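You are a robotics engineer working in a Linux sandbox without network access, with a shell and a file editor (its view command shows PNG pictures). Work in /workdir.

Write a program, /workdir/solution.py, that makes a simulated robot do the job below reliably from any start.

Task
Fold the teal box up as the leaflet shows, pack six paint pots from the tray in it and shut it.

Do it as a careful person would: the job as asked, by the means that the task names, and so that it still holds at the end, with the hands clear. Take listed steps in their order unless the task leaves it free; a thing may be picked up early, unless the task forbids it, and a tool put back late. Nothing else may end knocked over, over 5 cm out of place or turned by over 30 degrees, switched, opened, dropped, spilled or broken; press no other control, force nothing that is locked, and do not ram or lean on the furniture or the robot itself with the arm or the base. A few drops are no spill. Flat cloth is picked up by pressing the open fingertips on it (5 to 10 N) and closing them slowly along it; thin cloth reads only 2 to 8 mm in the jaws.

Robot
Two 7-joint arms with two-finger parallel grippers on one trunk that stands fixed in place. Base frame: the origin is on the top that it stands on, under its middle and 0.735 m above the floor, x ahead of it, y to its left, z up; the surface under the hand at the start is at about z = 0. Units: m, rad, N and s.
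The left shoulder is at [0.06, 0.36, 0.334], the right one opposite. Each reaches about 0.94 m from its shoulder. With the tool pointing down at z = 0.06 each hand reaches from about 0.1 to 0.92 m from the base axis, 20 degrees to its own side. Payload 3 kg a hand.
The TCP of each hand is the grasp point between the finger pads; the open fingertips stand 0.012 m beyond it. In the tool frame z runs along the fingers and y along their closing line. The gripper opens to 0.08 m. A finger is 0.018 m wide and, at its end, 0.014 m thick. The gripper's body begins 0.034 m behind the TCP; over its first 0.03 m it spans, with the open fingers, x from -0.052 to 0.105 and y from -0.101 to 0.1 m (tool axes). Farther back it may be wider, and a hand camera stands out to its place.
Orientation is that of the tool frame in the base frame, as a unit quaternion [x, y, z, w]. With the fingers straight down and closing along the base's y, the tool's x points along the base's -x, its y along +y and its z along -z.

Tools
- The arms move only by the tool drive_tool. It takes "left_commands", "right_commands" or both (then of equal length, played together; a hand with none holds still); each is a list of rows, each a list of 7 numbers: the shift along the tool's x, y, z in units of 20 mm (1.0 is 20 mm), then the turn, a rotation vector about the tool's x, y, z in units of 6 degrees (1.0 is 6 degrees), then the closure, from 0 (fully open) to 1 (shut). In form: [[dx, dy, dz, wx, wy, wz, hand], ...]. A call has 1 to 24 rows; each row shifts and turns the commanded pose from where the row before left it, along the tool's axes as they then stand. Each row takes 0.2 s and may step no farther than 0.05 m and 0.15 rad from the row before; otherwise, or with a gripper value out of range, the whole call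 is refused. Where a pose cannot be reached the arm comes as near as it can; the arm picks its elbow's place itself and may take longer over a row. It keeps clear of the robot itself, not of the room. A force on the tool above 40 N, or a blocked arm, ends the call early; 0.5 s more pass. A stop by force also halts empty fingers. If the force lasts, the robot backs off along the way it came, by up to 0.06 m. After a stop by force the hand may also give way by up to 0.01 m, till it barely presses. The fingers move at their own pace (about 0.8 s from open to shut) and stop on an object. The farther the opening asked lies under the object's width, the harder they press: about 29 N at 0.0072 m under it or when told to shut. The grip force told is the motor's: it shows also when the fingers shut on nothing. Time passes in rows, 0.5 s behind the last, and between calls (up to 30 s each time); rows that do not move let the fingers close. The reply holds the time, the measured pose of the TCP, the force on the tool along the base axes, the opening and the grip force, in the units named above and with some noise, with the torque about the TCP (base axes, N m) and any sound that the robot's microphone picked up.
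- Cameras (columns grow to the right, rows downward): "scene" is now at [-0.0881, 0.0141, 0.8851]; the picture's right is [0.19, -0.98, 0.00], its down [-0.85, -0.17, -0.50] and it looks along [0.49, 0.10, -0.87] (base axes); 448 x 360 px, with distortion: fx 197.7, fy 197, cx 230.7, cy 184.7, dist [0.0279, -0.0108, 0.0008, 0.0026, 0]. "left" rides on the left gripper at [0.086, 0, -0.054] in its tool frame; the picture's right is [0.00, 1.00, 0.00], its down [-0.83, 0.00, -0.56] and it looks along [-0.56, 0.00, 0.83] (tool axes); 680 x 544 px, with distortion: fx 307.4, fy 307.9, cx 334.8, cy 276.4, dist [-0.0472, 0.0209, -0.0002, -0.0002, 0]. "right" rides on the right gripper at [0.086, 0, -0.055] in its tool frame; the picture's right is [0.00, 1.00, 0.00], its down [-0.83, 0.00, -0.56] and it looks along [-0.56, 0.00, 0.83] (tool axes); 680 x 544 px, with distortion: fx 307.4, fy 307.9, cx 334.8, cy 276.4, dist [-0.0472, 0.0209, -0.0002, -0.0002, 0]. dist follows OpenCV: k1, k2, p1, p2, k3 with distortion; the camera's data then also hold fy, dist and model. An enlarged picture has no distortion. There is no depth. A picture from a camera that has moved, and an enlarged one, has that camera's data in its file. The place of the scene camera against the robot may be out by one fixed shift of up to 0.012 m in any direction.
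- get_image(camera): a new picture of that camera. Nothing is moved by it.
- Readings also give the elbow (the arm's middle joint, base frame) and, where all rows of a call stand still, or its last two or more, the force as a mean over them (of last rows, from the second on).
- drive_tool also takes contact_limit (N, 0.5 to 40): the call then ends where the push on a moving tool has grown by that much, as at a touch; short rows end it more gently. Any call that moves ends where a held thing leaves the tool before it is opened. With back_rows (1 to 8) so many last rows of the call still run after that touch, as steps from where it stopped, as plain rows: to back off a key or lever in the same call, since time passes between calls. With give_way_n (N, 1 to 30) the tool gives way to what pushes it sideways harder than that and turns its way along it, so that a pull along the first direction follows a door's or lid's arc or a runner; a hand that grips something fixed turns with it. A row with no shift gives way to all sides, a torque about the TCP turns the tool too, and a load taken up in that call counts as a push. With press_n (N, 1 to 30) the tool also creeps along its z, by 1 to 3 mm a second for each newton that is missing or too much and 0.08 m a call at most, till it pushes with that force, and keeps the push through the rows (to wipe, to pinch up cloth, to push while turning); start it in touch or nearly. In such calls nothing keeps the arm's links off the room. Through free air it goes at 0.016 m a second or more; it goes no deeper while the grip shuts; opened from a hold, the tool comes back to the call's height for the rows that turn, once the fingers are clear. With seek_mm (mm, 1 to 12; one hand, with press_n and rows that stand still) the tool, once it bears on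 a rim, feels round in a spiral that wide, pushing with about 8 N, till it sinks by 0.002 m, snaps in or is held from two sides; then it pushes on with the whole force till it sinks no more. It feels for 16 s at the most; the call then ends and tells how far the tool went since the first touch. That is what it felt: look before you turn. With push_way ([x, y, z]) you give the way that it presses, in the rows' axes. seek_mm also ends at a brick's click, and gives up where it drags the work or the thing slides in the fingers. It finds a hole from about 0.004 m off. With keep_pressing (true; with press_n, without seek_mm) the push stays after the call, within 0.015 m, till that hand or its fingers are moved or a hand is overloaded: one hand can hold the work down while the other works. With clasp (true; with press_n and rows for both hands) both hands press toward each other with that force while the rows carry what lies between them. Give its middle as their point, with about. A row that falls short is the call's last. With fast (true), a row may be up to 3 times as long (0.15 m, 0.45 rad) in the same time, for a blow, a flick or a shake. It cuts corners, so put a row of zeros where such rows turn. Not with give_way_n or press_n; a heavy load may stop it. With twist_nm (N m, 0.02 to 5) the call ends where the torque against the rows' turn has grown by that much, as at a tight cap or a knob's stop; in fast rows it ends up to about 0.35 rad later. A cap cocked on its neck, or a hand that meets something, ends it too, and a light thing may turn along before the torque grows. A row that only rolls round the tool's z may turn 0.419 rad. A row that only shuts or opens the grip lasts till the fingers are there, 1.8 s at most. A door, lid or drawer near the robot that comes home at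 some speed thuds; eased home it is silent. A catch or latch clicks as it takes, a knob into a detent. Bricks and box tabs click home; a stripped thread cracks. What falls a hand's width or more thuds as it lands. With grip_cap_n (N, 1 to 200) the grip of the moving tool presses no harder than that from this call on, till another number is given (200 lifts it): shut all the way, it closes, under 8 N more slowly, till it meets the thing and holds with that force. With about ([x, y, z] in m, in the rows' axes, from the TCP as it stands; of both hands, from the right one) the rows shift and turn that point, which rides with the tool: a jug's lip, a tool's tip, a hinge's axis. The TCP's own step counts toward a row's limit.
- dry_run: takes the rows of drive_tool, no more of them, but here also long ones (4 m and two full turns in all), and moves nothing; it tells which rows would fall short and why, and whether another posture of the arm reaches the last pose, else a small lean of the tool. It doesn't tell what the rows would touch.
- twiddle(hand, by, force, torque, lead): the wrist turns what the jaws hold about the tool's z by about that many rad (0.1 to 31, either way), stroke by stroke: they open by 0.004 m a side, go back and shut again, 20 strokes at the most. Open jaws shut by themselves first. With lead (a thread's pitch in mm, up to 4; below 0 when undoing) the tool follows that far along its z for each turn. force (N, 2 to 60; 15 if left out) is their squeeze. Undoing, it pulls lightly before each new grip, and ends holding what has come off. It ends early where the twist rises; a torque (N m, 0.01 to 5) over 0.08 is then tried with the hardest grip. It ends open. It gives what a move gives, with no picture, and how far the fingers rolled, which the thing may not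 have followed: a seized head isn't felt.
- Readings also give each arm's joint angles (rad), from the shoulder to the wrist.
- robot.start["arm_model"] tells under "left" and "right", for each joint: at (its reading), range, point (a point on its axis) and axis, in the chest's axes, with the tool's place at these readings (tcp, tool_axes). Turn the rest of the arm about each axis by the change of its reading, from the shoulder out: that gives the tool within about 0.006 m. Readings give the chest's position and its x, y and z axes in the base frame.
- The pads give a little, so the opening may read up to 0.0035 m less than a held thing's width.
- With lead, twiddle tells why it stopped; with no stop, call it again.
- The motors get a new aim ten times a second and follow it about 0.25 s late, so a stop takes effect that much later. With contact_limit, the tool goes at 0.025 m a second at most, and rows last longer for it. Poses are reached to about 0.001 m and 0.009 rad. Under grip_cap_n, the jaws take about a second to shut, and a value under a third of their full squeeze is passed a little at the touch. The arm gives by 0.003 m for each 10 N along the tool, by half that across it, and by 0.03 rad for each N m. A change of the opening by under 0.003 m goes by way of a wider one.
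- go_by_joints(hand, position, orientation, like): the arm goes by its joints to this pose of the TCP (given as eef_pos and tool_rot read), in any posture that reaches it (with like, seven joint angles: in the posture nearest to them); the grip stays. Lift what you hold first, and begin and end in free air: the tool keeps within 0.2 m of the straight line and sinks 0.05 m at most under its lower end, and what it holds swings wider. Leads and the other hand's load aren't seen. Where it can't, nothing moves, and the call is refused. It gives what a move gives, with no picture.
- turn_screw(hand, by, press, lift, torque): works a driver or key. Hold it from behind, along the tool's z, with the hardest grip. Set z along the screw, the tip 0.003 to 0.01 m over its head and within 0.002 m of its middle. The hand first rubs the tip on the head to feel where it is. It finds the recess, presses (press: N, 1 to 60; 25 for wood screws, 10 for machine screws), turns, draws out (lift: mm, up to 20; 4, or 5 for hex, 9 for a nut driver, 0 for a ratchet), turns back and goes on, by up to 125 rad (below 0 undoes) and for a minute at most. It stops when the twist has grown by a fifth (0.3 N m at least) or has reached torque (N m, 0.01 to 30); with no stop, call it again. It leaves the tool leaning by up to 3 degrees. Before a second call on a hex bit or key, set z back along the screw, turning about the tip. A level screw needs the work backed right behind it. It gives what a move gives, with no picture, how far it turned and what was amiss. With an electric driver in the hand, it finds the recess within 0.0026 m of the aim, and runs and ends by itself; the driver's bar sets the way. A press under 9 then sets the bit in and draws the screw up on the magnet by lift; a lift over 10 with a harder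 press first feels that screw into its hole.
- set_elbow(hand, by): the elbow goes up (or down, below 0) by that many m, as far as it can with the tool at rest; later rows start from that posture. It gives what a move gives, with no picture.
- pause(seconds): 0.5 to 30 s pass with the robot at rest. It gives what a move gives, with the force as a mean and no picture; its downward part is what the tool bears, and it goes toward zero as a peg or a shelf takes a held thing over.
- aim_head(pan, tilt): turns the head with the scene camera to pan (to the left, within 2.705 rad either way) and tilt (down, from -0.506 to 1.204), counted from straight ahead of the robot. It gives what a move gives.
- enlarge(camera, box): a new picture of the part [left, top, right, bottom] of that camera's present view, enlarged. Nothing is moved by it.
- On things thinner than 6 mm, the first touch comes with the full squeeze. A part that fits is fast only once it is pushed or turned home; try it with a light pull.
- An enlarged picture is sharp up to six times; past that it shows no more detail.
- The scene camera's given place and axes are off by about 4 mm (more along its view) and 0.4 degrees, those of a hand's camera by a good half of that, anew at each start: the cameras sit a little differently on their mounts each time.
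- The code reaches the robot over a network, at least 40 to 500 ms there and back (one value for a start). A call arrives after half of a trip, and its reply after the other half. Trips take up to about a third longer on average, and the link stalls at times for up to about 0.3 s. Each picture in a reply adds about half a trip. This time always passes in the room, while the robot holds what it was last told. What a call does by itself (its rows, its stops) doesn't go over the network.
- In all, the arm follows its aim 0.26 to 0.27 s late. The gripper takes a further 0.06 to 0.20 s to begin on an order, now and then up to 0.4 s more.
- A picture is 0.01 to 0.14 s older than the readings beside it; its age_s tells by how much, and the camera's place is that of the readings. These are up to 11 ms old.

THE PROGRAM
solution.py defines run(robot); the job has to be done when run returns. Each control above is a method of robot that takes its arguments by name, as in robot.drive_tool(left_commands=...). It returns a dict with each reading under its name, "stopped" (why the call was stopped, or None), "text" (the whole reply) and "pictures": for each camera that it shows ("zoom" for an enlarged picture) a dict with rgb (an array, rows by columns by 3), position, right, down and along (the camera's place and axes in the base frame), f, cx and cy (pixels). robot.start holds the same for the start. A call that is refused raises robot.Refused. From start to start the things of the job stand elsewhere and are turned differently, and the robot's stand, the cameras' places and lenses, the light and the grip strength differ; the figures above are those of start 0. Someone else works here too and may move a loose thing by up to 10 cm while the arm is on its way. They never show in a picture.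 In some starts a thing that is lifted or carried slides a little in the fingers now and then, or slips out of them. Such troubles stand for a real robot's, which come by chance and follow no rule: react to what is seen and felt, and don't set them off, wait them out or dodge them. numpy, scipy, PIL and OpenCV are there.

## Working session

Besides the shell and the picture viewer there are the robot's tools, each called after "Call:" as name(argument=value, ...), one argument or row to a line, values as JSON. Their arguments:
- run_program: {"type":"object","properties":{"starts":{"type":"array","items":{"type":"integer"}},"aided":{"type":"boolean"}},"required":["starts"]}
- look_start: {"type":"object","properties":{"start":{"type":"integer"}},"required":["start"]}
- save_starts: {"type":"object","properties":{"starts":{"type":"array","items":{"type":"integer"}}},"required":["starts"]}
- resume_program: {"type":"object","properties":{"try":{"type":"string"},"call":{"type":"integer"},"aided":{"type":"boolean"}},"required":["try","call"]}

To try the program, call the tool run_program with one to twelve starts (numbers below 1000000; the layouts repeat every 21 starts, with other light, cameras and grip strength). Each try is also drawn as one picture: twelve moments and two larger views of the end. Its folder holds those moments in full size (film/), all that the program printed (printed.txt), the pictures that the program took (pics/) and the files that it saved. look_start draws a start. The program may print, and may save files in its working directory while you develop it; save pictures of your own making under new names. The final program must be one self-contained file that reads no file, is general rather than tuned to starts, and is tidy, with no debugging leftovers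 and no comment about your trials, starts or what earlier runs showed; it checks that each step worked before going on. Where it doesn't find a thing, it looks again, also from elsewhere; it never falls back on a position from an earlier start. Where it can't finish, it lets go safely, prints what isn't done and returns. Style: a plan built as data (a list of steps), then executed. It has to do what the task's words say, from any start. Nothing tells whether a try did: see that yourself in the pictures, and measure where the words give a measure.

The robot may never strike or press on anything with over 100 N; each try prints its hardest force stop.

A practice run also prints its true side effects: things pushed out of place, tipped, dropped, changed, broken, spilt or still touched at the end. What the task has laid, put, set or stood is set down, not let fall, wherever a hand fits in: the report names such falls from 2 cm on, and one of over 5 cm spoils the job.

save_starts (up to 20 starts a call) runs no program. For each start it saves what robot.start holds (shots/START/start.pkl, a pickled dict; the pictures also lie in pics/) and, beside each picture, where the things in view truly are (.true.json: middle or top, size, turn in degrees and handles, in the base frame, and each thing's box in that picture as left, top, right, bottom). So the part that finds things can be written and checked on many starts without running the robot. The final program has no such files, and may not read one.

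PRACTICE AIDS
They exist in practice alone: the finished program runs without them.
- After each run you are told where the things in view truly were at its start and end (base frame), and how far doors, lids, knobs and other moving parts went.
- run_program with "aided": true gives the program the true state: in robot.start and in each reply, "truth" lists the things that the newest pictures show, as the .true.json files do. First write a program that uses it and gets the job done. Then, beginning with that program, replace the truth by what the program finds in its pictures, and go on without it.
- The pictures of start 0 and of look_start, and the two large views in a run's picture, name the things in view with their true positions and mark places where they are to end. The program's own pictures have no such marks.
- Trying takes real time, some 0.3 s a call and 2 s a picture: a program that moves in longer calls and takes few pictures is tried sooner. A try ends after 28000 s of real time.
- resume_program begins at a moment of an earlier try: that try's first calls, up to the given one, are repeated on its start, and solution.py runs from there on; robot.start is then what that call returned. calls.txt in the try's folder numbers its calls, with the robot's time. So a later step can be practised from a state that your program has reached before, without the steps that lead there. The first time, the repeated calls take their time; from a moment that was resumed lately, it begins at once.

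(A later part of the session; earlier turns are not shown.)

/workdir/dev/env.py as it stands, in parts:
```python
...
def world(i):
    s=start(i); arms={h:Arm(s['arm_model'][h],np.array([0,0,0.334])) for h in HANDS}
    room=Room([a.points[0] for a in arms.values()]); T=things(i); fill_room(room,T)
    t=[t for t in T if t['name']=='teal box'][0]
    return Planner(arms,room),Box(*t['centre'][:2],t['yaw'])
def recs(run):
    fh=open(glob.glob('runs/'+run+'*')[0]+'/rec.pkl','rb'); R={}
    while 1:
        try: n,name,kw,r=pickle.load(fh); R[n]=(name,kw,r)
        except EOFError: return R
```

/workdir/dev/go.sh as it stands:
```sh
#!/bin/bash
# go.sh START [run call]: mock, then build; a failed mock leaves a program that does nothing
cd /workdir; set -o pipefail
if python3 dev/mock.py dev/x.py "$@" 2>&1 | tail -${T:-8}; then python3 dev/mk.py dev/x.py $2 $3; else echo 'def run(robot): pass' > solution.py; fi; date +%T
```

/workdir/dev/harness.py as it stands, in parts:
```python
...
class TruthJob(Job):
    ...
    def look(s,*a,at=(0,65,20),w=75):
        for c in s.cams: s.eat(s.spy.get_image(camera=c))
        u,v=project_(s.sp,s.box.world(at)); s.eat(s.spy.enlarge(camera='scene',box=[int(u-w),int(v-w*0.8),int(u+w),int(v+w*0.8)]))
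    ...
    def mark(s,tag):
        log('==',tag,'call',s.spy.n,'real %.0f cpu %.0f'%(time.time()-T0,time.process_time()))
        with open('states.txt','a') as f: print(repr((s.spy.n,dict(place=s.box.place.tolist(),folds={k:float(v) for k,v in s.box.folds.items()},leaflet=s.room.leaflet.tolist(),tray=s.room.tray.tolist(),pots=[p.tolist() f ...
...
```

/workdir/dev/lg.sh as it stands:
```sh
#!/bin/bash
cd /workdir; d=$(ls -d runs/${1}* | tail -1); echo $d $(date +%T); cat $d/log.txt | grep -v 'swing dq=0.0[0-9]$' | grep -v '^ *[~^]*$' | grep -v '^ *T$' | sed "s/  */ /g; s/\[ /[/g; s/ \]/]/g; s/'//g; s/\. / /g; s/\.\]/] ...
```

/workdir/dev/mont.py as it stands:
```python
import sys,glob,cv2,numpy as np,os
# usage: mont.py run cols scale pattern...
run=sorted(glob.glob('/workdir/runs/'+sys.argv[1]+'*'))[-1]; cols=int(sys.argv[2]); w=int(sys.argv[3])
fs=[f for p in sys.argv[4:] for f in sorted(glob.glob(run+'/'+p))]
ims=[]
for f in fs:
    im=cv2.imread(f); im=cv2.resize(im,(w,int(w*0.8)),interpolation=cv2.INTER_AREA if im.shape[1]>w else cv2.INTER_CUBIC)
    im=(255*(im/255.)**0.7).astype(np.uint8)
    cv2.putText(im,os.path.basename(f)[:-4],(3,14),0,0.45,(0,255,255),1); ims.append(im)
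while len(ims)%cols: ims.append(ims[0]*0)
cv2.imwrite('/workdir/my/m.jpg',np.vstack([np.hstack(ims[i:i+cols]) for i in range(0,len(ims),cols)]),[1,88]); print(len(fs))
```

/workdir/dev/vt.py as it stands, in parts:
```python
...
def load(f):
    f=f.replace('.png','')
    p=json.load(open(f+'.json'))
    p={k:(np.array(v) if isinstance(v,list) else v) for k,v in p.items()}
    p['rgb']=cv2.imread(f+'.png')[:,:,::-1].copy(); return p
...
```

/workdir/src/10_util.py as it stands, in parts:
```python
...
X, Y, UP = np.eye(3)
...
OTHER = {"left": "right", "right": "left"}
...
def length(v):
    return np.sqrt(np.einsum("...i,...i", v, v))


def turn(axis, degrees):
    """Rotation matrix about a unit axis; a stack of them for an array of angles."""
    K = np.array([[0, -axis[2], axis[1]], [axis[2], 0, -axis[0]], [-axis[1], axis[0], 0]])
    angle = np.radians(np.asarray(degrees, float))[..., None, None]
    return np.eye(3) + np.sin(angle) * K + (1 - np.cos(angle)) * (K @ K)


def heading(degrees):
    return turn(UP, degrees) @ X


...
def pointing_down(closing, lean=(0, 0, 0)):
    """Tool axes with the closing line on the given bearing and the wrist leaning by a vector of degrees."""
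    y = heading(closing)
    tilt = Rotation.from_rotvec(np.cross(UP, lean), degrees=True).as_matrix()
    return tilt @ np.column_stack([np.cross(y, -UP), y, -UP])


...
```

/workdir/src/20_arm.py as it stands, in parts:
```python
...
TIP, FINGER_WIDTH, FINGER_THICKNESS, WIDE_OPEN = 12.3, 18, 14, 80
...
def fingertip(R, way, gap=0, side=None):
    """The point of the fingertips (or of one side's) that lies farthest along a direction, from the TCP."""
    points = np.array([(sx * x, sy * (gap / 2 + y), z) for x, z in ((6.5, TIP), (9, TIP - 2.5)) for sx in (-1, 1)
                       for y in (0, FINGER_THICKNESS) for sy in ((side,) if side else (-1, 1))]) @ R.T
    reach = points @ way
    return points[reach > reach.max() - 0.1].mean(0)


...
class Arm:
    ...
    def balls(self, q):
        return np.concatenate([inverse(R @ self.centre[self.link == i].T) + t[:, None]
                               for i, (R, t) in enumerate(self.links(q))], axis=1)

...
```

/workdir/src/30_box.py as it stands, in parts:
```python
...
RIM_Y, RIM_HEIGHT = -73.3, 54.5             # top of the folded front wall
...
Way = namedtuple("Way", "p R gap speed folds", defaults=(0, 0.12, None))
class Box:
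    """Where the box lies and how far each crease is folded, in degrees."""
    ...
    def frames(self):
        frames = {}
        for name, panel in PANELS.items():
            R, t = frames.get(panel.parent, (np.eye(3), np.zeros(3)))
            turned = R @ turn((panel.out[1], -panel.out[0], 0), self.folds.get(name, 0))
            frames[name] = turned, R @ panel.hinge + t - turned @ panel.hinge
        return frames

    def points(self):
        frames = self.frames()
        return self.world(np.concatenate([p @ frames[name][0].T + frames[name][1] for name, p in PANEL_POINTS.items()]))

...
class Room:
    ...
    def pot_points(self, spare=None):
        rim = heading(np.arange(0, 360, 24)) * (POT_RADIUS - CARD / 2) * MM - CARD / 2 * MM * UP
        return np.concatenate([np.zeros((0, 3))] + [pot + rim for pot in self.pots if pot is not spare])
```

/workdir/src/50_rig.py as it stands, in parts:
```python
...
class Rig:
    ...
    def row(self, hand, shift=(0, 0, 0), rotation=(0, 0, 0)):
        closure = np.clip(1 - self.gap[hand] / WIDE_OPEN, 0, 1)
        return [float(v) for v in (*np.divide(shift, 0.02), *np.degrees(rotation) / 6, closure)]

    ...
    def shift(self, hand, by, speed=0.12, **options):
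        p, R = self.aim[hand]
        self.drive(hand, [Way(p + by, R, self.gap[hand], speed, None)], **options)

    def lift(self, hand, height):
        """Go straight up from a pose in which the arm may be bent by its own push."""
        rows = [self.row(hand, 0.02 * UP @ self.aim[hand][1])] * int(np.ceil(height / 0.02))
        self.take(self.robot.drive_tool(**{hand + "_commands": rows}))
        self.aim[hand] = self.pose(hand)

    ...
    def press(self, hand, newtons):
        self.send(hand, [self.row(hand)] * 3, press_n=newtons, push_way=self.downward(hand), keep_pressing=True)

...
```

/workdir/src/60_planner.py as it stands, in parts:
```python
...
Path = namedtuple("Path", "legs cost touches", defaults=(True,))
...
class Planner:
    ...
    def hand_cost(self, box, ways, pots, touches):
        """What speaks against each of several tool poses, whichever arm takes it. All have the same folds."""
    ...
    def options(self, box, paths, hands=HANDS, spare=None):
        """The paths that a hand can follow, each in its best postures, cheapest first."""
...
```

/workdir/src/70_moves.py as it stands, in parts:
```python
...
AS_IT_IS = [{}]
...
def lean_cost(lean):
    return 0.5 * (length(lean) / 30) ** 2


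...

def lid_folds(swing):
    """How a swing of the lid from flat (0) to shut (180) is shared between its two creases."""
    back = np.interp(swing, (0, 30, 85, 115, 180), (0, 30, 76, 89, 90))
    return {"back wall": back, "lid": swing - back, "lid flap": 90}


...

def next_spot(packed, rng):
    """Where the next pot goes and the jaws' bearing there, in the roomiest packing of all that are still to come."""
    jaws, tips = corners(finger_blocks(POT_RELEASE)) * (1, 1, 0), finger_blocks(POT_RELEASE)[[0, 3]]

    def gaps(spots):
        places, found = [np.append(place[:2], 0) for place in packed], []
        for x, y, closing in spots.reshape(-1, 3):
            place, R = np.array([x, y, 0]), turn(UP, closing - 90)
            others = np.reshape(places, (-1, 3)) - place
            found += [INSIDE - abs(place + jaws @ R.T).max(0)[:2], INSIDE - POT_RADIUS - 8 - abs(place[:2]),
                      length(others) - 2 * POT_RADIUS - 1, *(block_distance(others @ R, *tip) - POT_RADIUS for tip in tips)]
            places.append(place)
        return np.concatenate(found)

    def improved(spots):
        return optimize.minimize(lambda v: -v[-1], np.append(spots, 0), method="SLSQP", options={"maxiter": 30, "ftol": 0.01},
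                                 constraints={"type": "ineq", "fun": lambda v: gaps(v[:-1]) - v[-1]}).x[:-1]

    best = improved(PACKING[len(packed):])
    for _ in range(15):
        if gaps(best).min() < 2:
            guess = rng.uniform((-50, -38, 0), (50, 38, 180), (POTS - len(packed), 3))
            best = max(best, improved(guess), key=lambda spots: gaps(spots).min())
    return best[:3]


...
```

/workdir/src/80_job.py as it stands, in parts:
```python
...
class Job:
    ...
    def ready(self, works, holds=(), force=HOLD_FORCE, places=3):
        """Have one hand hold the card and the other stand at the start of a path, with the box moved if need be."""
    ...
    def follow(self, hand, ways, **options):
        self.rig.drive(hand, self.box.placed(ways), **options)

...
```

```bash
cd /workdir && ls runs/003_start0/pics runs/004_start2/pics | head -40
```

```text
runs/003_start0/pics:
000_left.json
000_left.png
000_right.json
000_right.png
000_scene.json
000_scene.png
003_scene.json
003_scene.png
004_zoom.json
004_zoom.png
005_zoom.json
005_zoom.png
006_zoom.json
006_zoom.png
007_zoom.json
007_zoom.png
008_zoom.json
008_zoom.png
010_scene.json
010_scene.png
011_zoom.json
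011_zoom.png
013_left.json
013_left.png

runs/004_start2/pics:
000_left.json
000_left.png
000_right.json
000_right.png
000_scene.json
000_scene.png
003_left.json
003_left.png
006_left.json
006_left.png
008_left.json
008_left.png
014_left.json
```

```bash
cd /workdir && python3 dev/mont.py 003 3 500 'pics/*zoom.png'
```

```text
6
```

View /workdir/my/m.jpg

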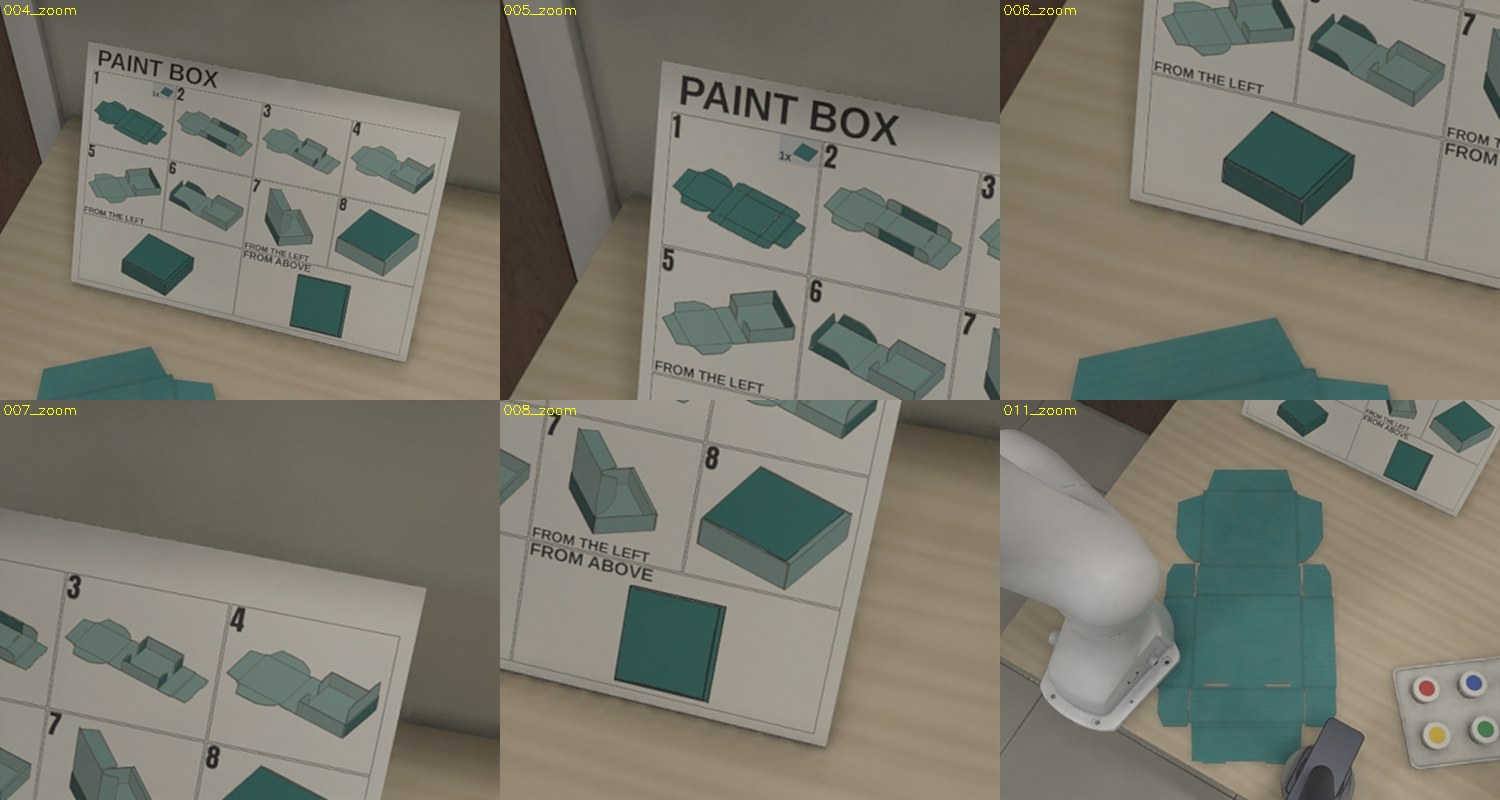

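```bash
cd /workdir && python3 - <<'E'
import numpy as np
def d(a): return np.array([np.cos(np.radians(a)),np.sin(np.radians(a))])
for s,F,a,b in [(156,59,40,32),(156,72,39,30),(157,85,38,27),(157,98,37,25),(158,112,36,22),(162,112,36,22),(166,110,35,22)]:
    o=1.6*np.tan(np.radians(F/2)); c=(a+o)*d(s)+(b+o)*d(s+F); E=np.array([76.5,52.6])+143*d(s)
    print(s,a,round(np.degrees(np.arctan2(c[1],-c[0]))),round(np.hypot(*c),1),F,'tip',(E+42*d(s+F)).round(1),'finger',(E+b*d(s+F)).round(1))
E
python3 - <<'E'
import re
p='/workdir/src/70_moves.py'; s=open(p).read()
a=s.index('def lid_folds'); b=s.index('def next_spot')
new='''# Swing of the lid from flat (0) to shut (180), the rear fingertip's distance from its end, lean, gap and the flap's fold.
LID_OVER = [(35, 12, 45, 80, 59), (50, 18, 45, 80, 59), (65, 24, 42, 80, 59), (80, 28, 34, 80, 59), (92, 30, 27, 80, 59),
            (104, 30, 20, 80, 59), (116, 30, 15, 80, 59), (128, 30, 12, 80, 59), (142, 30, 9, 80, 59), (156, 30, 6, 80, 59)]
FLAP_IN = [(156, 40, 6, 64, 59), (156, 40, -2, 64, 59), (156, 39, -7, 58, 72), (157, 38, -11, 51, 85),
           (157, 37, -14, 44, 98), (158, 36, -16, 37, 112), (162, 36, -20, 37, 112), (166, 35, -23, 37, 110)]
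LID_DOWN = [(168, 33, -10, 56, 100), (172, 33, 0, 56, 97), (176, 33, 4, 56, 94), (180, 33, 4, 56, 90)]


def lid_folds(swing, flap):
    """How a swing of the lid is shared between its two creases."""
    back = np.interp(swing, (0, 30, 85, 115, 180), (0, 30, 76, 89, 90))
    return {"back wall": back, "lid": swing - back, "lid flap": flap}


def steady_paths(rng, count=1200):
    """A fingertip presses on an end of the front wall, from outside so that the lid and its flap can come down."""
    paths, states = [], [lid_folds(row[0], row[-1]) for row in FLAP_IN[1::2]]
    for _ in range(count):
        side = rng.choice((-1, 1))
        lean = heading(side * rng.uniform(20, 90) - 90) * rng.uniform(20, 55)
        R = pointing_down(rng.uniform(0, 360), lean)
        p = np.array([side * 78, RIM_Y, RIM_HEIGHT]) - fingertip(R, -UP)
        down = [Way(p + 60 * UP, R, folds=AS_IT_IS), Way(p + 10 * UP, R), Way(p + 3 * UP, R, 0, 0.02)]
        paths.append(Path([down, [Way(p + 7 * UP, R, folds=states)]], lean_cost(lean / 2), False))
    return paths


def shut_paths(box):
    """The rear finger pushes the lid over and down, and the front finger tucks the flap in behind the front wall."""
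    paths, start = [], box.folds["back wall"] + box.folds.get("lid", 0)
    swings = np.linspace(start, LID_OVER[-1][0], 13)
    rows = np.column_stack([swings] + [np.interp(swings, *np.array(LID_OVER).T[[0, k]]) for k in range(1, 5)])
    for x, half, side in itertools.product((-40, -20, 0, 20, 40), (90, 270), (0, -10, 10, -20, 20)):
        def at(swing, back, lean, gap, flap, off=(0, 0, 0), speed=0.07, checked=False):
            R, t = Box(0, 0, 0, lid_folds(swing, flap)).frames()["lid"]
            tool = turn(X, -lean) @ pointing_down(half, side * X)
            along = R @ Y if swing > 90 - lean else turn(X, -lean) @ UP
            tip = R @ (x, 270.5, 0) + t - back * along + off
            p = tip - TIP * tool[:, 2] - gap / 2 * tool[:, 1] * np.sign(tool[1, 1])
            return Way(p, tool, gap, speed, [lid_folds(swing, flap)] if checked else None)

        down = [at(*rows[0], off=off, checked=True) for off in ((0, 40, 80), (0, 30, 10), (0, 8, -4))]
        over = [at(*row, checked=i % 4 == 0) for i, row in enumerate(rows)]
        tuck, shut = ([at(*row, speed=0.02, checked=row is table[-1]) for row in table] for table in (FLAP_IN, LID_DOWN))
        paths.append(Path([down, over, tuck, shut], lean_cost(2 * side * X) + abs(x) / 200))
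    return paths


'''
open(p,'w').write(s[:a]+new+s[b:])
E
cat > dev/x.py <<'E'
def shut(j):
    r=j.rig
    h,(down,over,tuck,shut)=j.ready(shut_paths(j.box),steady_paths(j.rng),12)
    box=j.box; j.cams=(OTHER[h],)
    def L():
        j.look(); j.box=box
    j.follow(h,down); L(); j.follow(h,over[:3]); L(); j.follow(h,over[3:9]); L(); j.follow(h,over[9:]); L(); j.mark('over')
    for w in tuck: j.follow(h,[w]); L()
    o=OTHER[h]; j.holding=None; r.shift(o,j.box.axes@(0,-0.002,0.012)); r.shift(o,-0.04*r.aim[o][1][:,2]); L(); j.mark('half')
    for w in shut: j.follow(h,[w]); L()
    r.press(h,10); L(); r.lift(h,0.02); L(); r.lift(h,0.06); L()
    if hasattr(j,'spy'): j.spy.pause(seconds=20); L()
def main(j): shut(j)
E
T=12 dev/go.sh 11 062 551
```

```text
156 40 -2 64.4 59 tip [-88.5  86.7] finger [-80.3  92.4]
156 39 -7 57.9 72 tip [-82.2  79.6] finger [-74.2  88.5]
157 38 -11 50.6 85 tip [-74.8  71.4] finger [-67.8  84.6]
157 37 -14 44.0 98 tip [-66.   67.9] finger [-61.6  84.3]
158 36 -16 37.0 112 tip [-56.1  64.2] finger [-56.1  84.2]
162 36 -20 37.0 112 tip [-56.6  54.9] finger [-58.   74.8]
166 35 -24 36.9 110 tip [-57.9  45.4] finger [-60.   65.3]
    main(j)
    ~~~~^^^
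  File "<string>", line 13, in main
  File "<string>", line 3, in shut
  File "/workdir/src/80_job.py", line 85, in ready
    self.move_box(self.better_place(works, holds))
                  ~~~~~~~~~~~~~~~~~^^^^^^^^^^^^^^
  File "/workdir/dev/mock.py", line 32, in better_place
    p=super().better_place(*a); print('   BETTER',p); return p
  File "/workdir/src/80_job.py", line 78, in better_place
    raise Failed("out of the arms' reach")
Failed: out of the arms' reach
21:49:38
```

```bash
cd /workdir && cat dev/mock.py dev/env.py dev/truthroom.py; cat > dev/t17.py <<'E'
def main(j):
    w=shut_paths(j.box); h=steady_paths(j.rng); P=j.planner
    keys=[[way for leg in p.legs for way in leg if way.folds] for p in w]
    for ways in zip(*keys): c=P.hand_cost(j.box,list(ways),j.room.pot_points(),True); print(np.isfinite(c).sum(),c.min().round(2),ways[0].p.round())
    for n,ps in(('w',w),('h',h)):
        o=P.options(j.box,ps); print(n,len(o),[(x.hand,round(x.cost,2)) for x in o[:5]])
E
python3 dev/mock.py dev/t17.py 11 062 551
```

```text
exec(open('/workdir/dev/env.py').read())
class Fake:
    class Refused(Exception): pass
    def __init__(s,i):
        s.start=start(i); s.arms={h:Arm(s.start['arm_model'][h],np.array([0,0,0.334])) for h in HANDS}
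        s.q={h:np.array(s.start[h+'_joint angles']) for h in HANDS}; s.o={h:0.08 for h in HANDS}; s.t=0; s.n=0
        s.aim={h:[a[0] for a in s.arms[h].tool_pose(s.q[h][None])] for h in HANDS}
    def reply(s):
        r=dict(stopped=None,text='',time=s.t,heard='click'); s.n+=1
        for h in HANDS:
            p,R=s.aim[h]; r.update({h+'_eef_pos':p,h+'_tool_rot':Rotation.from_matrix(R).as_quat(),h+'_joint angles':s.q[h],h+'_opening':s.o[h],h+'_force':[0,0,0]})
        return r
    def drive_tool(s,**kw):
        for h in HANDS:
            rows=kw.get(h+'_commands',[]); assert len(rows)<=24
            for i,r in enumerate(rows):
                p,R=s.aim[h]; assert length(np.array(r[:3]))<=2.5 and length(np.array(r[3:6]))<1.43
                s.aim[h]=p,R=p+R@r[:3]*0.02,R@Rotation.from_rotvec(np.array(r[3:6])*6,degrees=True).as_matrix(); s.o[h]=0.08*(1-r[6]); s.t+=0.2
                if i%3==2 or i==len(rows)-1:
                    s.q[h]=s.arms[h].follow(s.q[h][None],p[None],R[None])[0]; assert s.arms[h].slack(s.q[h])>-0.02,(h,s.q[h])
        s.t+=0.8; return s.reply()
    def go_by_joints(s,hand,position,orientation,like):
        s.t+=1.3+abs(s.q[hand]-like).max(); s.q[hand]=np.array(like); s.aim[hand]=np.array(position),Rotation.from_quat(orientation).as_matrix(); return s.reply()
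class MockJob(Job):
    quiet=False
    def __init__(s,i):
        s.fake=Fake(i); super().__init__(s.fake); T=things(i); fill_room(s.room,T); t=[t for t in T if t['name']=='teal box'][0]; s.box=Box(*t['centre'][:2],t['yaw']); s.t0=time.time()
    def look(s,*a,**k): pass
    look_at_pots=check_pinch=check_pot=look
    def survey(s): s.rise()
    def better_place(s,*a):
        p=super().better_place(*a); print('   BETTER',p); return p
    def drag(s,b): print('   drag',end=''); super().drag(b)
    def carry(s,b): print('   carry',end=''); super().carry(b)
    def steps(s,a,b=None):
        for k,st in list(enumerate(PLAN))[a:b]: getattr(s,st.action)(*st.args); s.mark('%d %s'%(k,st.title))
    def mark(s,tag): print('==',tag,'t=%.0f calls %d cpu %.0f'%(s.fake.t,s.fake.n,time.time()-s.t0),s.box.place,flush=True)
    def begin(s,*options):
        out=[]
        for o in options:
            w=o.path.legs[1][0]; R=w.R
            out.append(' %s c%.2f p%s cam%.0f lean%s gap%d'%(o.hand[0],o.cost,np.round(w.p[:2]),bearing(R[:,0]),np.round(np.degrees(-R[:2,2])),w.gap))
        ok=super().begin(*options)
        if not s.quiet: print(*out,'' if ok else 'NO ROUTE')
        return ok
    def rise(s):
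        for h in HANDS:
            p,R=s.rig.aim[h]
            if p[2]<0.31: s.rig.shift(h,(0.31-p[2])*UP)
        s.park()
    def park(s): s.let_go(); assert s.travel([(h,s.planner.parked[h],0) for h in HANDS])
log=print
if __name__=='__main__' and len(sys.argv)>2:
    exec(open(sys.argv[1]).read()); j=MockJob(int(sys.argv[2]))
    if len(sys.argv)>3:
        S=dict(eval(l) for l in open(glob.glob('runs/'+sys.argv[3]+'*')[0]+'/states.txt')); st=S[min(S,key=lambda k:abs(k-int(sys.argv[4])))]
        j.rise(); j.box=Box(*st['place'],st['folds']); j.room.pots=[np.array(p) for p in st['pots']]
    main(j)
import sys,glob,pickle,time,json,os
os.chdir('/workdir')
for f in sorted(glob.glob('/workdir/src/*.py')): exec(compile(open(f).read(),f,'exec'))
np.set_printoptions(suppress=True,precision=3,linewidth=200)
def start(i): return pickle.load(open(f'shots/{i}/start.pkl','rb'))
def things(i):
    T=[]
    for c in ('scene','left','right'):
        for t in json.load(open(f'shots/{i}/pics/000_{c}.true.json'))['things']:
            if 'centre' in t and not any(u['name']==t['name'] and u['centre']==t['centre'] for u in T): T.append(t)
    return T
exec(open('dev/truthroom.py').read())
def world(i):
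    s=start(i); arms={h:Arm(s['arm_model'][h],np.array([0,0,0.334])) for h in HANDS}
    room=Room([a.points[0] for a in arms.values()]); T=things(i); fill_room(room,T)
    t=[t for t in T if t['name']=='teal box'][0]
    return Planner(arms,room),Box(*t['centre'][:2],t['yaw'])
def recs(run):
    fh=open(glob.glob('runs/'+run+'*')[0]+'/rec.pkl','rb'); R={}
    while 1:
        try: n,name,kw,r=pickle.load(fh); R[n]=(name,kw,r)
        except EOFError: return R
def fill_room(room,T):
    for t in T:
        if t['name']=='box leaflet':
            room.leaflet=np.r_[(t['centre']-heading(t['yaw']+90)*0.0965)[:2],t['yaw']]
    room.pots=[np.r_[t['centre'][:2],0.031] for t in T if t['name']=='paint pot']
    P=np.array(room.pots)[:,:2]; m=P.mean(0); room.tray=np.r_[m,bearing(np.linalg.svd(P-m)[2][0])]
50 0.0 [-40. 272. 173.]
50 0.0 [-40. 262. 103.]
0 inf [-40. 240.  89.]
0 inf [-40. 232.  93.]
46 0.0 [-40. 133. 189.]
48 0.0 [-40.   7. 183.]
50 0.0 [-40. -64. 116.]
48 0.0 [-40. -50.  84.]
50 0.0 [-40. -61.  68.]
w 0 []
h 77 [('left', np.float64(0.88)), ('left', np.float64(0.9)), ('left', np.float64(0.91)), ('left', np.float64(0.94)), ('right', np.float64(0.97))]
```

```bash
cd /workdir && sed -i 's/LID_OVER = \[(35, 12, 45, 80, 59), (50, 18, 45, 80, 59),/LID_OVER = [(20, 7, 50, 80, 59), (50, 17, 47, 80, 59),/' src/70_moves.py && python3 dev/mock.py dev/t17.py 11 062 551;  T=12 dev/go.sh 11 062 551
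```

```text
50 0.0 [-40. 278. 179.]
50 0.0 [-40. 268. 109.]
34 0.0 [-40. 246.  95.]
24 0.25 [-40. 238.  99.]
46 0.0 [-40. 133. 189.]
48 0.0 [-40.   7. 183.]
50 0.0 [-40. -64. 116.]
48 0.0 [-40. -50.  84.]
50 0.0 [-40. -61.  68.]
w 30 [('left', np.float64(0.59)), ('left', np.float64(0.68)), ('left', np.float64(0.82)), ('left', np.float64(0.85)), ('left', np.float64(0.89))]
h 77 [('left', np.float64(0.88)), ('left', np.float64(0.9)), ('left', np.float64(0.91)), ('left', np.float64(0.94)), ('right', np.float64(0.97))]
 r c1.41 p[-77. -83.] cam-142 lean[-40.  -4.] gap0  l c0.59 p[ 40. 238.] cam-0 lean[-0. 44.] gap80 
== over t=35 calls 16 cpu 4 [ 0.371  0.121 -2.   ]
== half t=47 calls 26 cpu 4 [ 0.371  0.121 -2.   ]
21:50:05
```

Call:
resume_program(
  try="062_start11",
  call=551,
  aided=true,
)

```text
start 11: the program ran to its end; ended at 1020 s after 74 calls; force stops 0; side effects: none; picture: runs/063_start11/film.png
truly, at the start (base frame, m): teal box middle [0.196, 0.149, 0.002], turned -61.0 degrees; paint pot middle [0.165, -0.119, 0.018], turned -57.0 degrees; teal box inside top [0.197, 0.15, 0.003], turned -61.0 degrees; paint pot middle [0.257, -0.151, 0.018], turned -55.0 degrees; paint pot middle [0.101, -0.149, 0.018], turned -85.0 degrees; paint pot middle [0.13, -0.21, 0.018], turned -71.0 degrees; paint pot middle [0.193, -0.181, 0.018], turned -83.0 degrees; paint pot middle [0.228, -0.09, 0.018], turned -69.0 degrees; folded blue t-shirt middle [0.326, -0.467, 0.031], turned -89.0 degrees; folded green t-shirt middle [0.328, -0.463, 0.01], turned -91.0 degrees; box leaflet middle [0.641, 0.166, 0.133], turned -101.0 degrees; teal box right lid wing middle [0.421, 0.161, 0.002], turned to 0.0 degrees (shut 90.0, open 0.0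); teal box right back ear middle [0.338, 0.103, 0.002], turned to 0.0 degrees (shut 90.0, open 0.0)
truly, at the end (base frame, m): teal box middle [0.369, 0.111, 0.002], turned -2.0 degrees; paint pot middle [0.344, 0.15, 0.017], turned -69.0 degrees; teal box inside top [0.369, 0.113, 0.003], turned -2.0 degrees; paint pot middle [0.316, 0.115, 0.017], turned -46.0 degrees; paint pot middle [0.362, 0.111, 0.017], turned -71.0 degrees; paint pot middle [0.338, 0.076, 0.017], turned -76.0 degrees; paint pot middle [0.41, 0.128, 0.017], turned -125.0 degrees; paint pot middle [0.398, 0.087, 0.017], turned -35.0 degrees; teal box left front ear middle [0.312, 0.04, 0.027], turned to 89.6 degrees (shut 90.0, open 0.0); teal box wall top middle [0.366, 0.038, 0.053], turned to 86.2 degrees (shut 90.0, open 0.0); teal box inner wall middle [0.366, 0.042, 0.028], turned to 93.0 degrees (shut 90.0, open 0.0); teal box left side middle [0.285, 0.115, 0.027], turned to 89.7 degrees (shut 90.0, open 0.0); teal box lid middle [0.37, 0.118, 0.049], turned to 94.9 degrees (shut 90.0, open 0.0); teal box front wall middle [0.366, 0.035, 0.027], turned to 89.4 degrees (shut 90.0, open 0.0); teal box lid flap middle [0.367, 0.046, 0.025], turned to 84.9 degrees (shut 90.0, open 0.0); teal box left lid wing middle [0.289, 0.119, 0.03], turned to 88.0 degrees (shut 90.0, open 0.0)
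truly, parts that move: teal box right lid wing turns from 90 (shut) to 0 (open) degrees: 0 at the start, 0 to 90.4 on the way, 89.1 at the end; teal box right back ear turns from 90 (shut) to 0 (open) degrees: 0 at the start, 0 to 172 on the way, 92.8 at the end; teal box left lid wing turns from 90 (shut) to 0 (open) degrees: 86.5 at the start, 86.3 to 88 on the way, 88 at the end; teal box lid turns from 90 (shut) to 0 (open) degrees: 0.1 at the start, -0.6 to 94.9 on the way, 94.9 at the end; teal box back wall turns from 90 (shut) to 0 (open) degrees: -0.1 at the start, -0.2 to 19.5 on the way, 19.5 at the end; teal box left back ear turns from 90 (shut) to 0 (open) degrees: 74.7 at the start, 74.7 to 172 on the way, 92.7 at the end; teal box lid flap turns from 90 (shut) to 0 (open) degrees: 0.3 at the start, -0.1 to 115.7 on the way, 84.9 at the end; teal box right side turns from 90 (shut) to 0 (open) degrees: 89.8 at the start, 88.9 to 89.8 on the way, 89.7 at the end
```

```bash
cd /workdir && dev/lg.sh
```

```text
runs/063_start11 22:00:47
 opt r c1.41 p[-77 -83] cam-142 lean[-40 -4] gap0
 opt l c0.59 p[40 238] cam-0 lean[-0 44] gap80
555 t953 r [-77.3 -83.5 131.4] F [-0 -0.1 -0.1] M o0.1 h-0
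556 t954 l [40.4 278.4 179.1] F [0 -0.1 0.2] M o80.3 h-0
 T @[0.37 0.11 -3] FLAP=48 LFE=90 WT=86 LS=89 IW=93 FW=89 RLW=90
560 t956 r [-77.2 -82.8 74.9] F [-0.1 0.1 -0.9] M o0.1 h0
561 t958 r [-77.1 -82 70.2] F [-0.1 -1.2 6.5] M o0.1 h-0
562 t960 l [39.7 246 93.7] F [-0.1 -0.2 -1.1] M o80.3 h11
565 t963 l [40.5 192.6 157] F [0.7 0 -1] M o80.3 h11
 T @[0.37 0.109 -3] LID=3
568 t968 l [39 7.1 182.8] F [-0.2 0.8 -0.2] M o80.3 h12
 T @[0.37 0.109 -3] LID=17
571 t970 l [38.4 -63.5 115.4] F [-0.1 -0.2 -0.2] M o80.3 h11
 T @[0.37 0.109 -3] LLW=87 LID=65
== over call 573 real 471 cpu 3
574 t972 l [40 -47.2 111.7] F [-0.2 -0.2 0.4] M o63.9 h12
577 t974 l [39.8 -49.1 107.4] F [-0.2 -1 0.9] M o63.9 h11
 T @[0.37 0.109 -3] FLAP=62
580 t976 l [40.5 -48.1 105.9] F [-0.3 -0.6 0.6] M o58.5 h12
 T @[0.37 0.109 -3] FLAP=70 LID=67
583 t978 l [39.6 -47.3 102.7] F [-0 -1 1.2] M o50.8 h11
 T @[0.37 0.109 -3] FLAP=76 LID=72
586 t979 l [39.9 -45 103.5] F [1 -0.6 0.7] M o44.1 h12
 T @[0.37 0.109 -3] FLAP=88
589 t981 l [39.9 -44 101.5] F [1.1 -2.5 1.7] M o37.7 h12
 T @[0.37 0.11 -3] FLAP=98
592 t983 l [39.5 -46.6 93.9] F [0.3 -2.6 1.2] M o37.1 h12
 T @[0.37 0.11 -3] LID=76
595 t985 l [40 -49.8 85.5] F [-0.4 -1.9 0.8] M o36.6 h12
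 T @[0.369 0.11 -3] FLAP=96 LID=80
598 t986 r [-77.3 -85.8 77.6] F [0.7 0.8 0.3] M o0.1 h1
599 t987 r [-106.3 -88.4 106.7] F [-0.5 0.2 0.5] M o0.1 h1
 T @[0.369 0.112 -2] FLAP=93 RS=89
== half call 601 real 521 cpu 4
602 t989 l [40.3 -59.9 86.8] F [1 -0.7 1.7] M o55.8 h0
 T @[0.369 0.111 -2]
605 t991 l [40.6 -59.7 84.3] F [-0.4 0.1 0.5] M o55.8 h-0
 T @[0.369 0.111 -2] LID=84
608 t992 l [40.8 -58.5 77.8] F [-0.8 -0.2 0.6] M o55.7 h-0
 T @[0.369 0.111 -2] FLAP=90 LID=88
611 t994 l [40.3 -60.4 69.2] F [0.8 0.1 1.7] M o55.8 h-0
 T @[0.369 0.111 -2] FLAP=88 LID=92
614 t996 l [40.1 -60.5 65] F [0.3 -0.1 2.5] M o55.8 h-0
 T @[0.369 0.111 -2] FLAP=85 LID=94
617 t997 l [39.9 -59.7 80.5] F [0.9 -0.7 -0.4] M o55.8 h1
620 t999 l [40.6 -59.5 140.3] F [-0.3 -0.2 -0.3] M o55.8 h-0
```

```bash
cd /workdir && python3 - <<'E'
exec(open('dev/env.py').read())
for run in('062','063'):
    R=recs(run); last=None; t=0
    for n,(name,kw,r) in R.items():
        if isinstance(r,dict):
            t=r.get('time',t)
            d={x['name']:x for x in r.get('truth') or []}
            v=(d.get('teal box lid flap',{}).get('now'),d.get('teal box back wall',{}).get('now'),tuple(d.get('teal box',{}).get('centre',[])))
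            if v[0] and v!=last: print(run,n,round(t),v); last=v
E
```

```text
062 315 0 (0.3, -0.1, (0.226, 0.098, 0.002))
062 325 620 (0.3, -0.2, (0.227, 0.099, 0.002))
062 329 628 (-0.1, -0.2, (0.227, 0.098, 0.002))
062 330 631 (25.5, -0.2, (0.227, 0.097, 0.002))
062 331 633 (25.5, -0.1, (0.227, 0.097, 0.002))
062 343 649 (25.5, -0.1, (0.227, 0.098, 0.002))
062 344 654 (115.7, -0.2, (0.228, 0.098, 0.002))
062 345 656 (58.7, -0.2, (0.228, 0.098, 0.002))
062 346 658 (58.6, -0.0, (0.227, 0.097, 0.002))
062 357 669 (58.6, 0.0, (0.371, 0.12, 0.002))
062 363 678 (58.6, None, (0.371, 0.12, 0.002))
062 381 710 (58.6, None, (0.371, 0.121, 0.002))
062 397 735 (58.6, None, (0.372, 0.121, 0.002))
062 407 750 (58.6, None, (0.372, 0.121, 0.003))
062 408 752 (58.6, None, (0.372, 0.121, 0.002))
062 410 755 (58.6, None, (0.372, 0.122, 0.002))
062 411 756 (58.6, None, (0.371, 0.121, 0.002))
062 439 787 (58.6, 19.5, (0.371, 0.121, 0.002))
062 555 934 (58.6, None, (0.371, 0.121, 0.002))
062 562 944 (46.9, None, (0.372, 0.12, 0.001))
062 563 944 (46.8, None, (0.372, 0.12, 0.001))
062 565 948 (57.2, None, (0.372, 0.12, 0.002))
062 568 951 (65.9, None, (0.374, 0.119, 0.001))
063 552 0 (41.2, None, (0.372, 0.119, 0.001))
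063 553 950 (45.4, None, (0.37, 0.11, 0.002))
063 554 952 (47.5, None, (0.37, 0.11, 0.002))
063 565 963 (47.6, None, (0.37, 0.109, 0.002))
063 571 970 (47.7, None, (0.37, 0.109, 0.002))
063 574 972 (48.3, None, (0.37, 0.109, 0.002))
063 576 972 (48.4, None, (0.37, 0.109, 0.002))
063 577 974 (62.3, None, (0.37, 0.109, 0.002))
063 580 976 (70.5, None, (0.37, 0.109, 0.002))
063 583 978 (76.2, None, (0.37, 0.109, 0.002))
063 584 978 (76.1, None, (0.37, 0.109, 0.002))
063 586 979 (87.6, None, (0.37, 0.109, 0.002))
063 589 981 (98.5, None, (0.37, 0.11, 0.002))
063 592 983 (99.6, None, (0.37, 0.11, 0.002))
063 594 983 (99.5, None, (0.37, 0.11, 0.002))
063 595 985 (96.6, None, (0.369, 0.11, 0.002))
063 596 985 (96.5, None, (0.369, 0.11, 0.002))
063 597 985 (96.4, None, (0.369, 0.11, 0.002))
063 598 986 (92.8, None, (0.369, 0.112, 0.002))
063 602 989 (92.8, None, (0.369, 0.111, 0.002))
063 605 991 (92.2, None, (0.369, 0.111, 0.002))
063 608 992 (90.5, None, (0.369, 0.111, 0.002))
063 611 994 (87.6, None, (0.369, 0.111, 0.002))
063 612 994 (87.5, None, (0.369, 0.111, 0.002))
063 614 996 (85.2, None, (0.369, 0.111, 0.002))
063 617 997 (84.9, None, (0.369, 0.111, 0.002))
```

View /workdir/runs/063_start11/film.png

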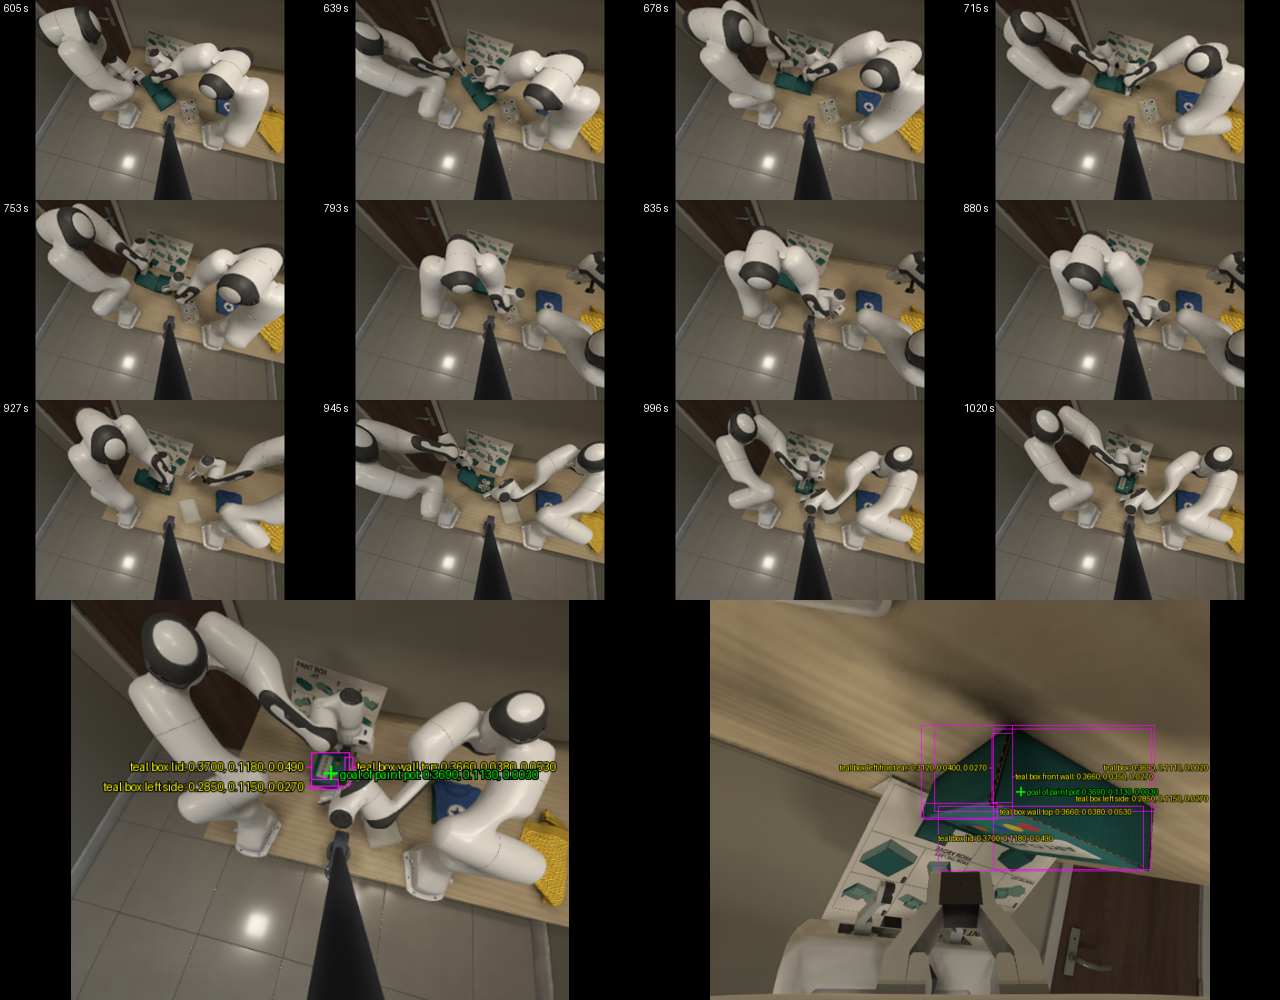

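```bash
cd /workdir && tail -22 runs/062_start11/calls.txt | cut -c1-100; head -3 runs/062_start11/calls.txt; sed -n 310,330p runs/062_start11/calls.txt | cut -c1-80
```

```text
535 921.5 s drive_tool
536 921.6 s get_image
537 921.9 s get_image
538 922.1 s enlarge
539 922.3 s enlarge
540 926.5 s go_by_joints
541 928.7 s go_by_joints
542 930.9 s go_by_joints
543 934.0 s go_by_joints
544 935.3 s drive_tool
545 935.4 s get_image
546 935.7 s get_image
547 935.9 s enlarge
548 938.0 s drive_tool
549 939.4 s drive_tool
550 943.9 s drive_tool
551 944.0 s get_image
552 944.2 s enlarge
553 947.8 s drive_tool
554 947.9 s get_image
555 948.1 s enlarge
556 951.1 s drive_tool
1 0.8 s drive_tool
2 3.7 s go_by_joints
3 5.1 s go_by_joints
310 602.2 s enlarge
311 604.0 s drive_tool
312 604.1 s get_image
313 604.4 s get_image
314 605.0 s enlarge
315 605.3 s get_image
316 609.9 s go_by_joints
317 611.6 s go_by_joints
318 613.9 s go_by_joints
319 615.4 s drive_tool
320 616.3 s drive_tool
321 616.4 s get_image
322 616.6 s get_image
323 616.9 s enlarge
324 619.2 s drive_tool
325 620.5 s drive_tool
326 622.8 s drive_tool
327 624.2 s drive_tool
328 625.3 s drive_tool
329 627.8 s drive_tool
330 631.3 s drive_tool
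```

```bash
cd /workdir && python3 - <<'E'
exec(open('dev/env.py').read())
P,_=world(11); rows=[]
for d in sorted(glob.glob('runs/0[2-6]*')):
    try: fh=open(d+'/rec.pkl','rb')
    except: continue
    while 1:
        try: n,name,kw,r=pickle.load(fh)
        except Exception: break
        if name=='go_by_joints' and 'like' in kw:
            q=np.array(kw['like']); h=kw['hand']; b=P.arms[h].balls(q[None])[0]; w=b[P.wrist]-P.arms[h].points[0]
            own=(length(b[P.outer,None]-b[None,P.inner])-P.radius[P.inner]-P.radius[P.outer,None]).min()
            if q[3]>2.78 or isinstance(r,str): rows.append((round(q[3],3),d[5:8],h[0],round(length(w[:2]),3),round(w[2],2),round(own,3),round(q[4],2),r[:90] if isinstance(r,str) else 'ok'))
for r in sorted(set(rows)): print(*r)
E
```

```text
2.306 026 r 0.438 -0.04 0.35 -0.06 it found no way there; nothing moved
2.338 026 r 0.428 0.04 0.344 0.01 it found no way there; nothing moved
2.338 026 r 0.43 -0.02 0.343 -0.06 it found no way there; nothing moved
2.505 025 r 0.381 -0.0 0.303 -0.03 it found no way there; nothing moved
2.629 026 l 0.343 0.01 0.246 -0.01 it found no way there; nothing moved
2.719 026 l 0.315 -0.02 0.224 -0.02 it found no way there; nothing moved
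2.723 026 l 0.313 -0.03 0.179 -0.43 it found no way there; nothing moved
2.724 026 l 0.313 -0.02 0.169 -0.34 it found no way there; nothing moved
2.735 026 l 0.309 -0.02 0.185 -0.23 it found no way there; nothing moved
2.74 026 l 0.308 -0.02 0.22 -0.04 it found no way there; nothing moved
2.755 026 l 0.304 -0.01 0.213 0.01 it found no way there; nothing moved
2.786 032 l 0.292 -0.03 0.218 -0.44 ok
2.786 062 r 0.294 -0.01 0.136 -1.38 ok
2.787 062 r 0.292 -0.03 0.133 -1.53 ok
2.79 034 l 0.29 -0.03 0.194 0.04 ok
2.804 031 l 0.287 -0.02 0.159 -0.12 ok
2.805 031 l 0.288 -0.01 0.133 -1.23 ok
2.813 049 l 0.284 -0.03 0.043 -2.49 ok
2.814 033 l 0.28 -0.05 0.042 -2.45 ok
2.814 062 r 0.285 0.01 0.129 -1.3 ok
2.816 035 l 0.283 -0.02 0.088 -0.99 ok
2.823 035 l 0.282 0.01 0.099 -1.11 ok
2.825 026 l 0.279 -0.04 0.128 -1.07 ok
2.836 062 r 0.277 -0.02 0.121 -1.32 it found no way there; nothing moved
2.84 026 l 0.273 0.05 0.17 -0.12 ok
2.84 062 r 0.275 -0.03 0.117 -1.55 it found no way there; nothing moved
2.843 062 r 0.274 -0.03 0.116 -1.47 it found no way there; nothing moved
2.848 062 r 0.272 -0.03 0.115 -1.4 it found no way there; nothing moved
2.854 062 r 0.27 -0.03 0.114 -1.33 it found no way there; nothing moved
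2.899 035 l 0.252 -0.05 0.102 -1.19 it found no way there; nothing moved
2.901 027 r 0.257 0.0 0.086 -0.2 ok
2.901 035 l 0.243 -0.08 0.103 -1.2 it found no way there; nothing moved
2.909 035 l 0.245 -0.07 0.098 -1.25 it found no way there; nothing moved
2.924 035 l 0.245 -0.05 0.095 -1.2 it found no way there; nothing moved
```

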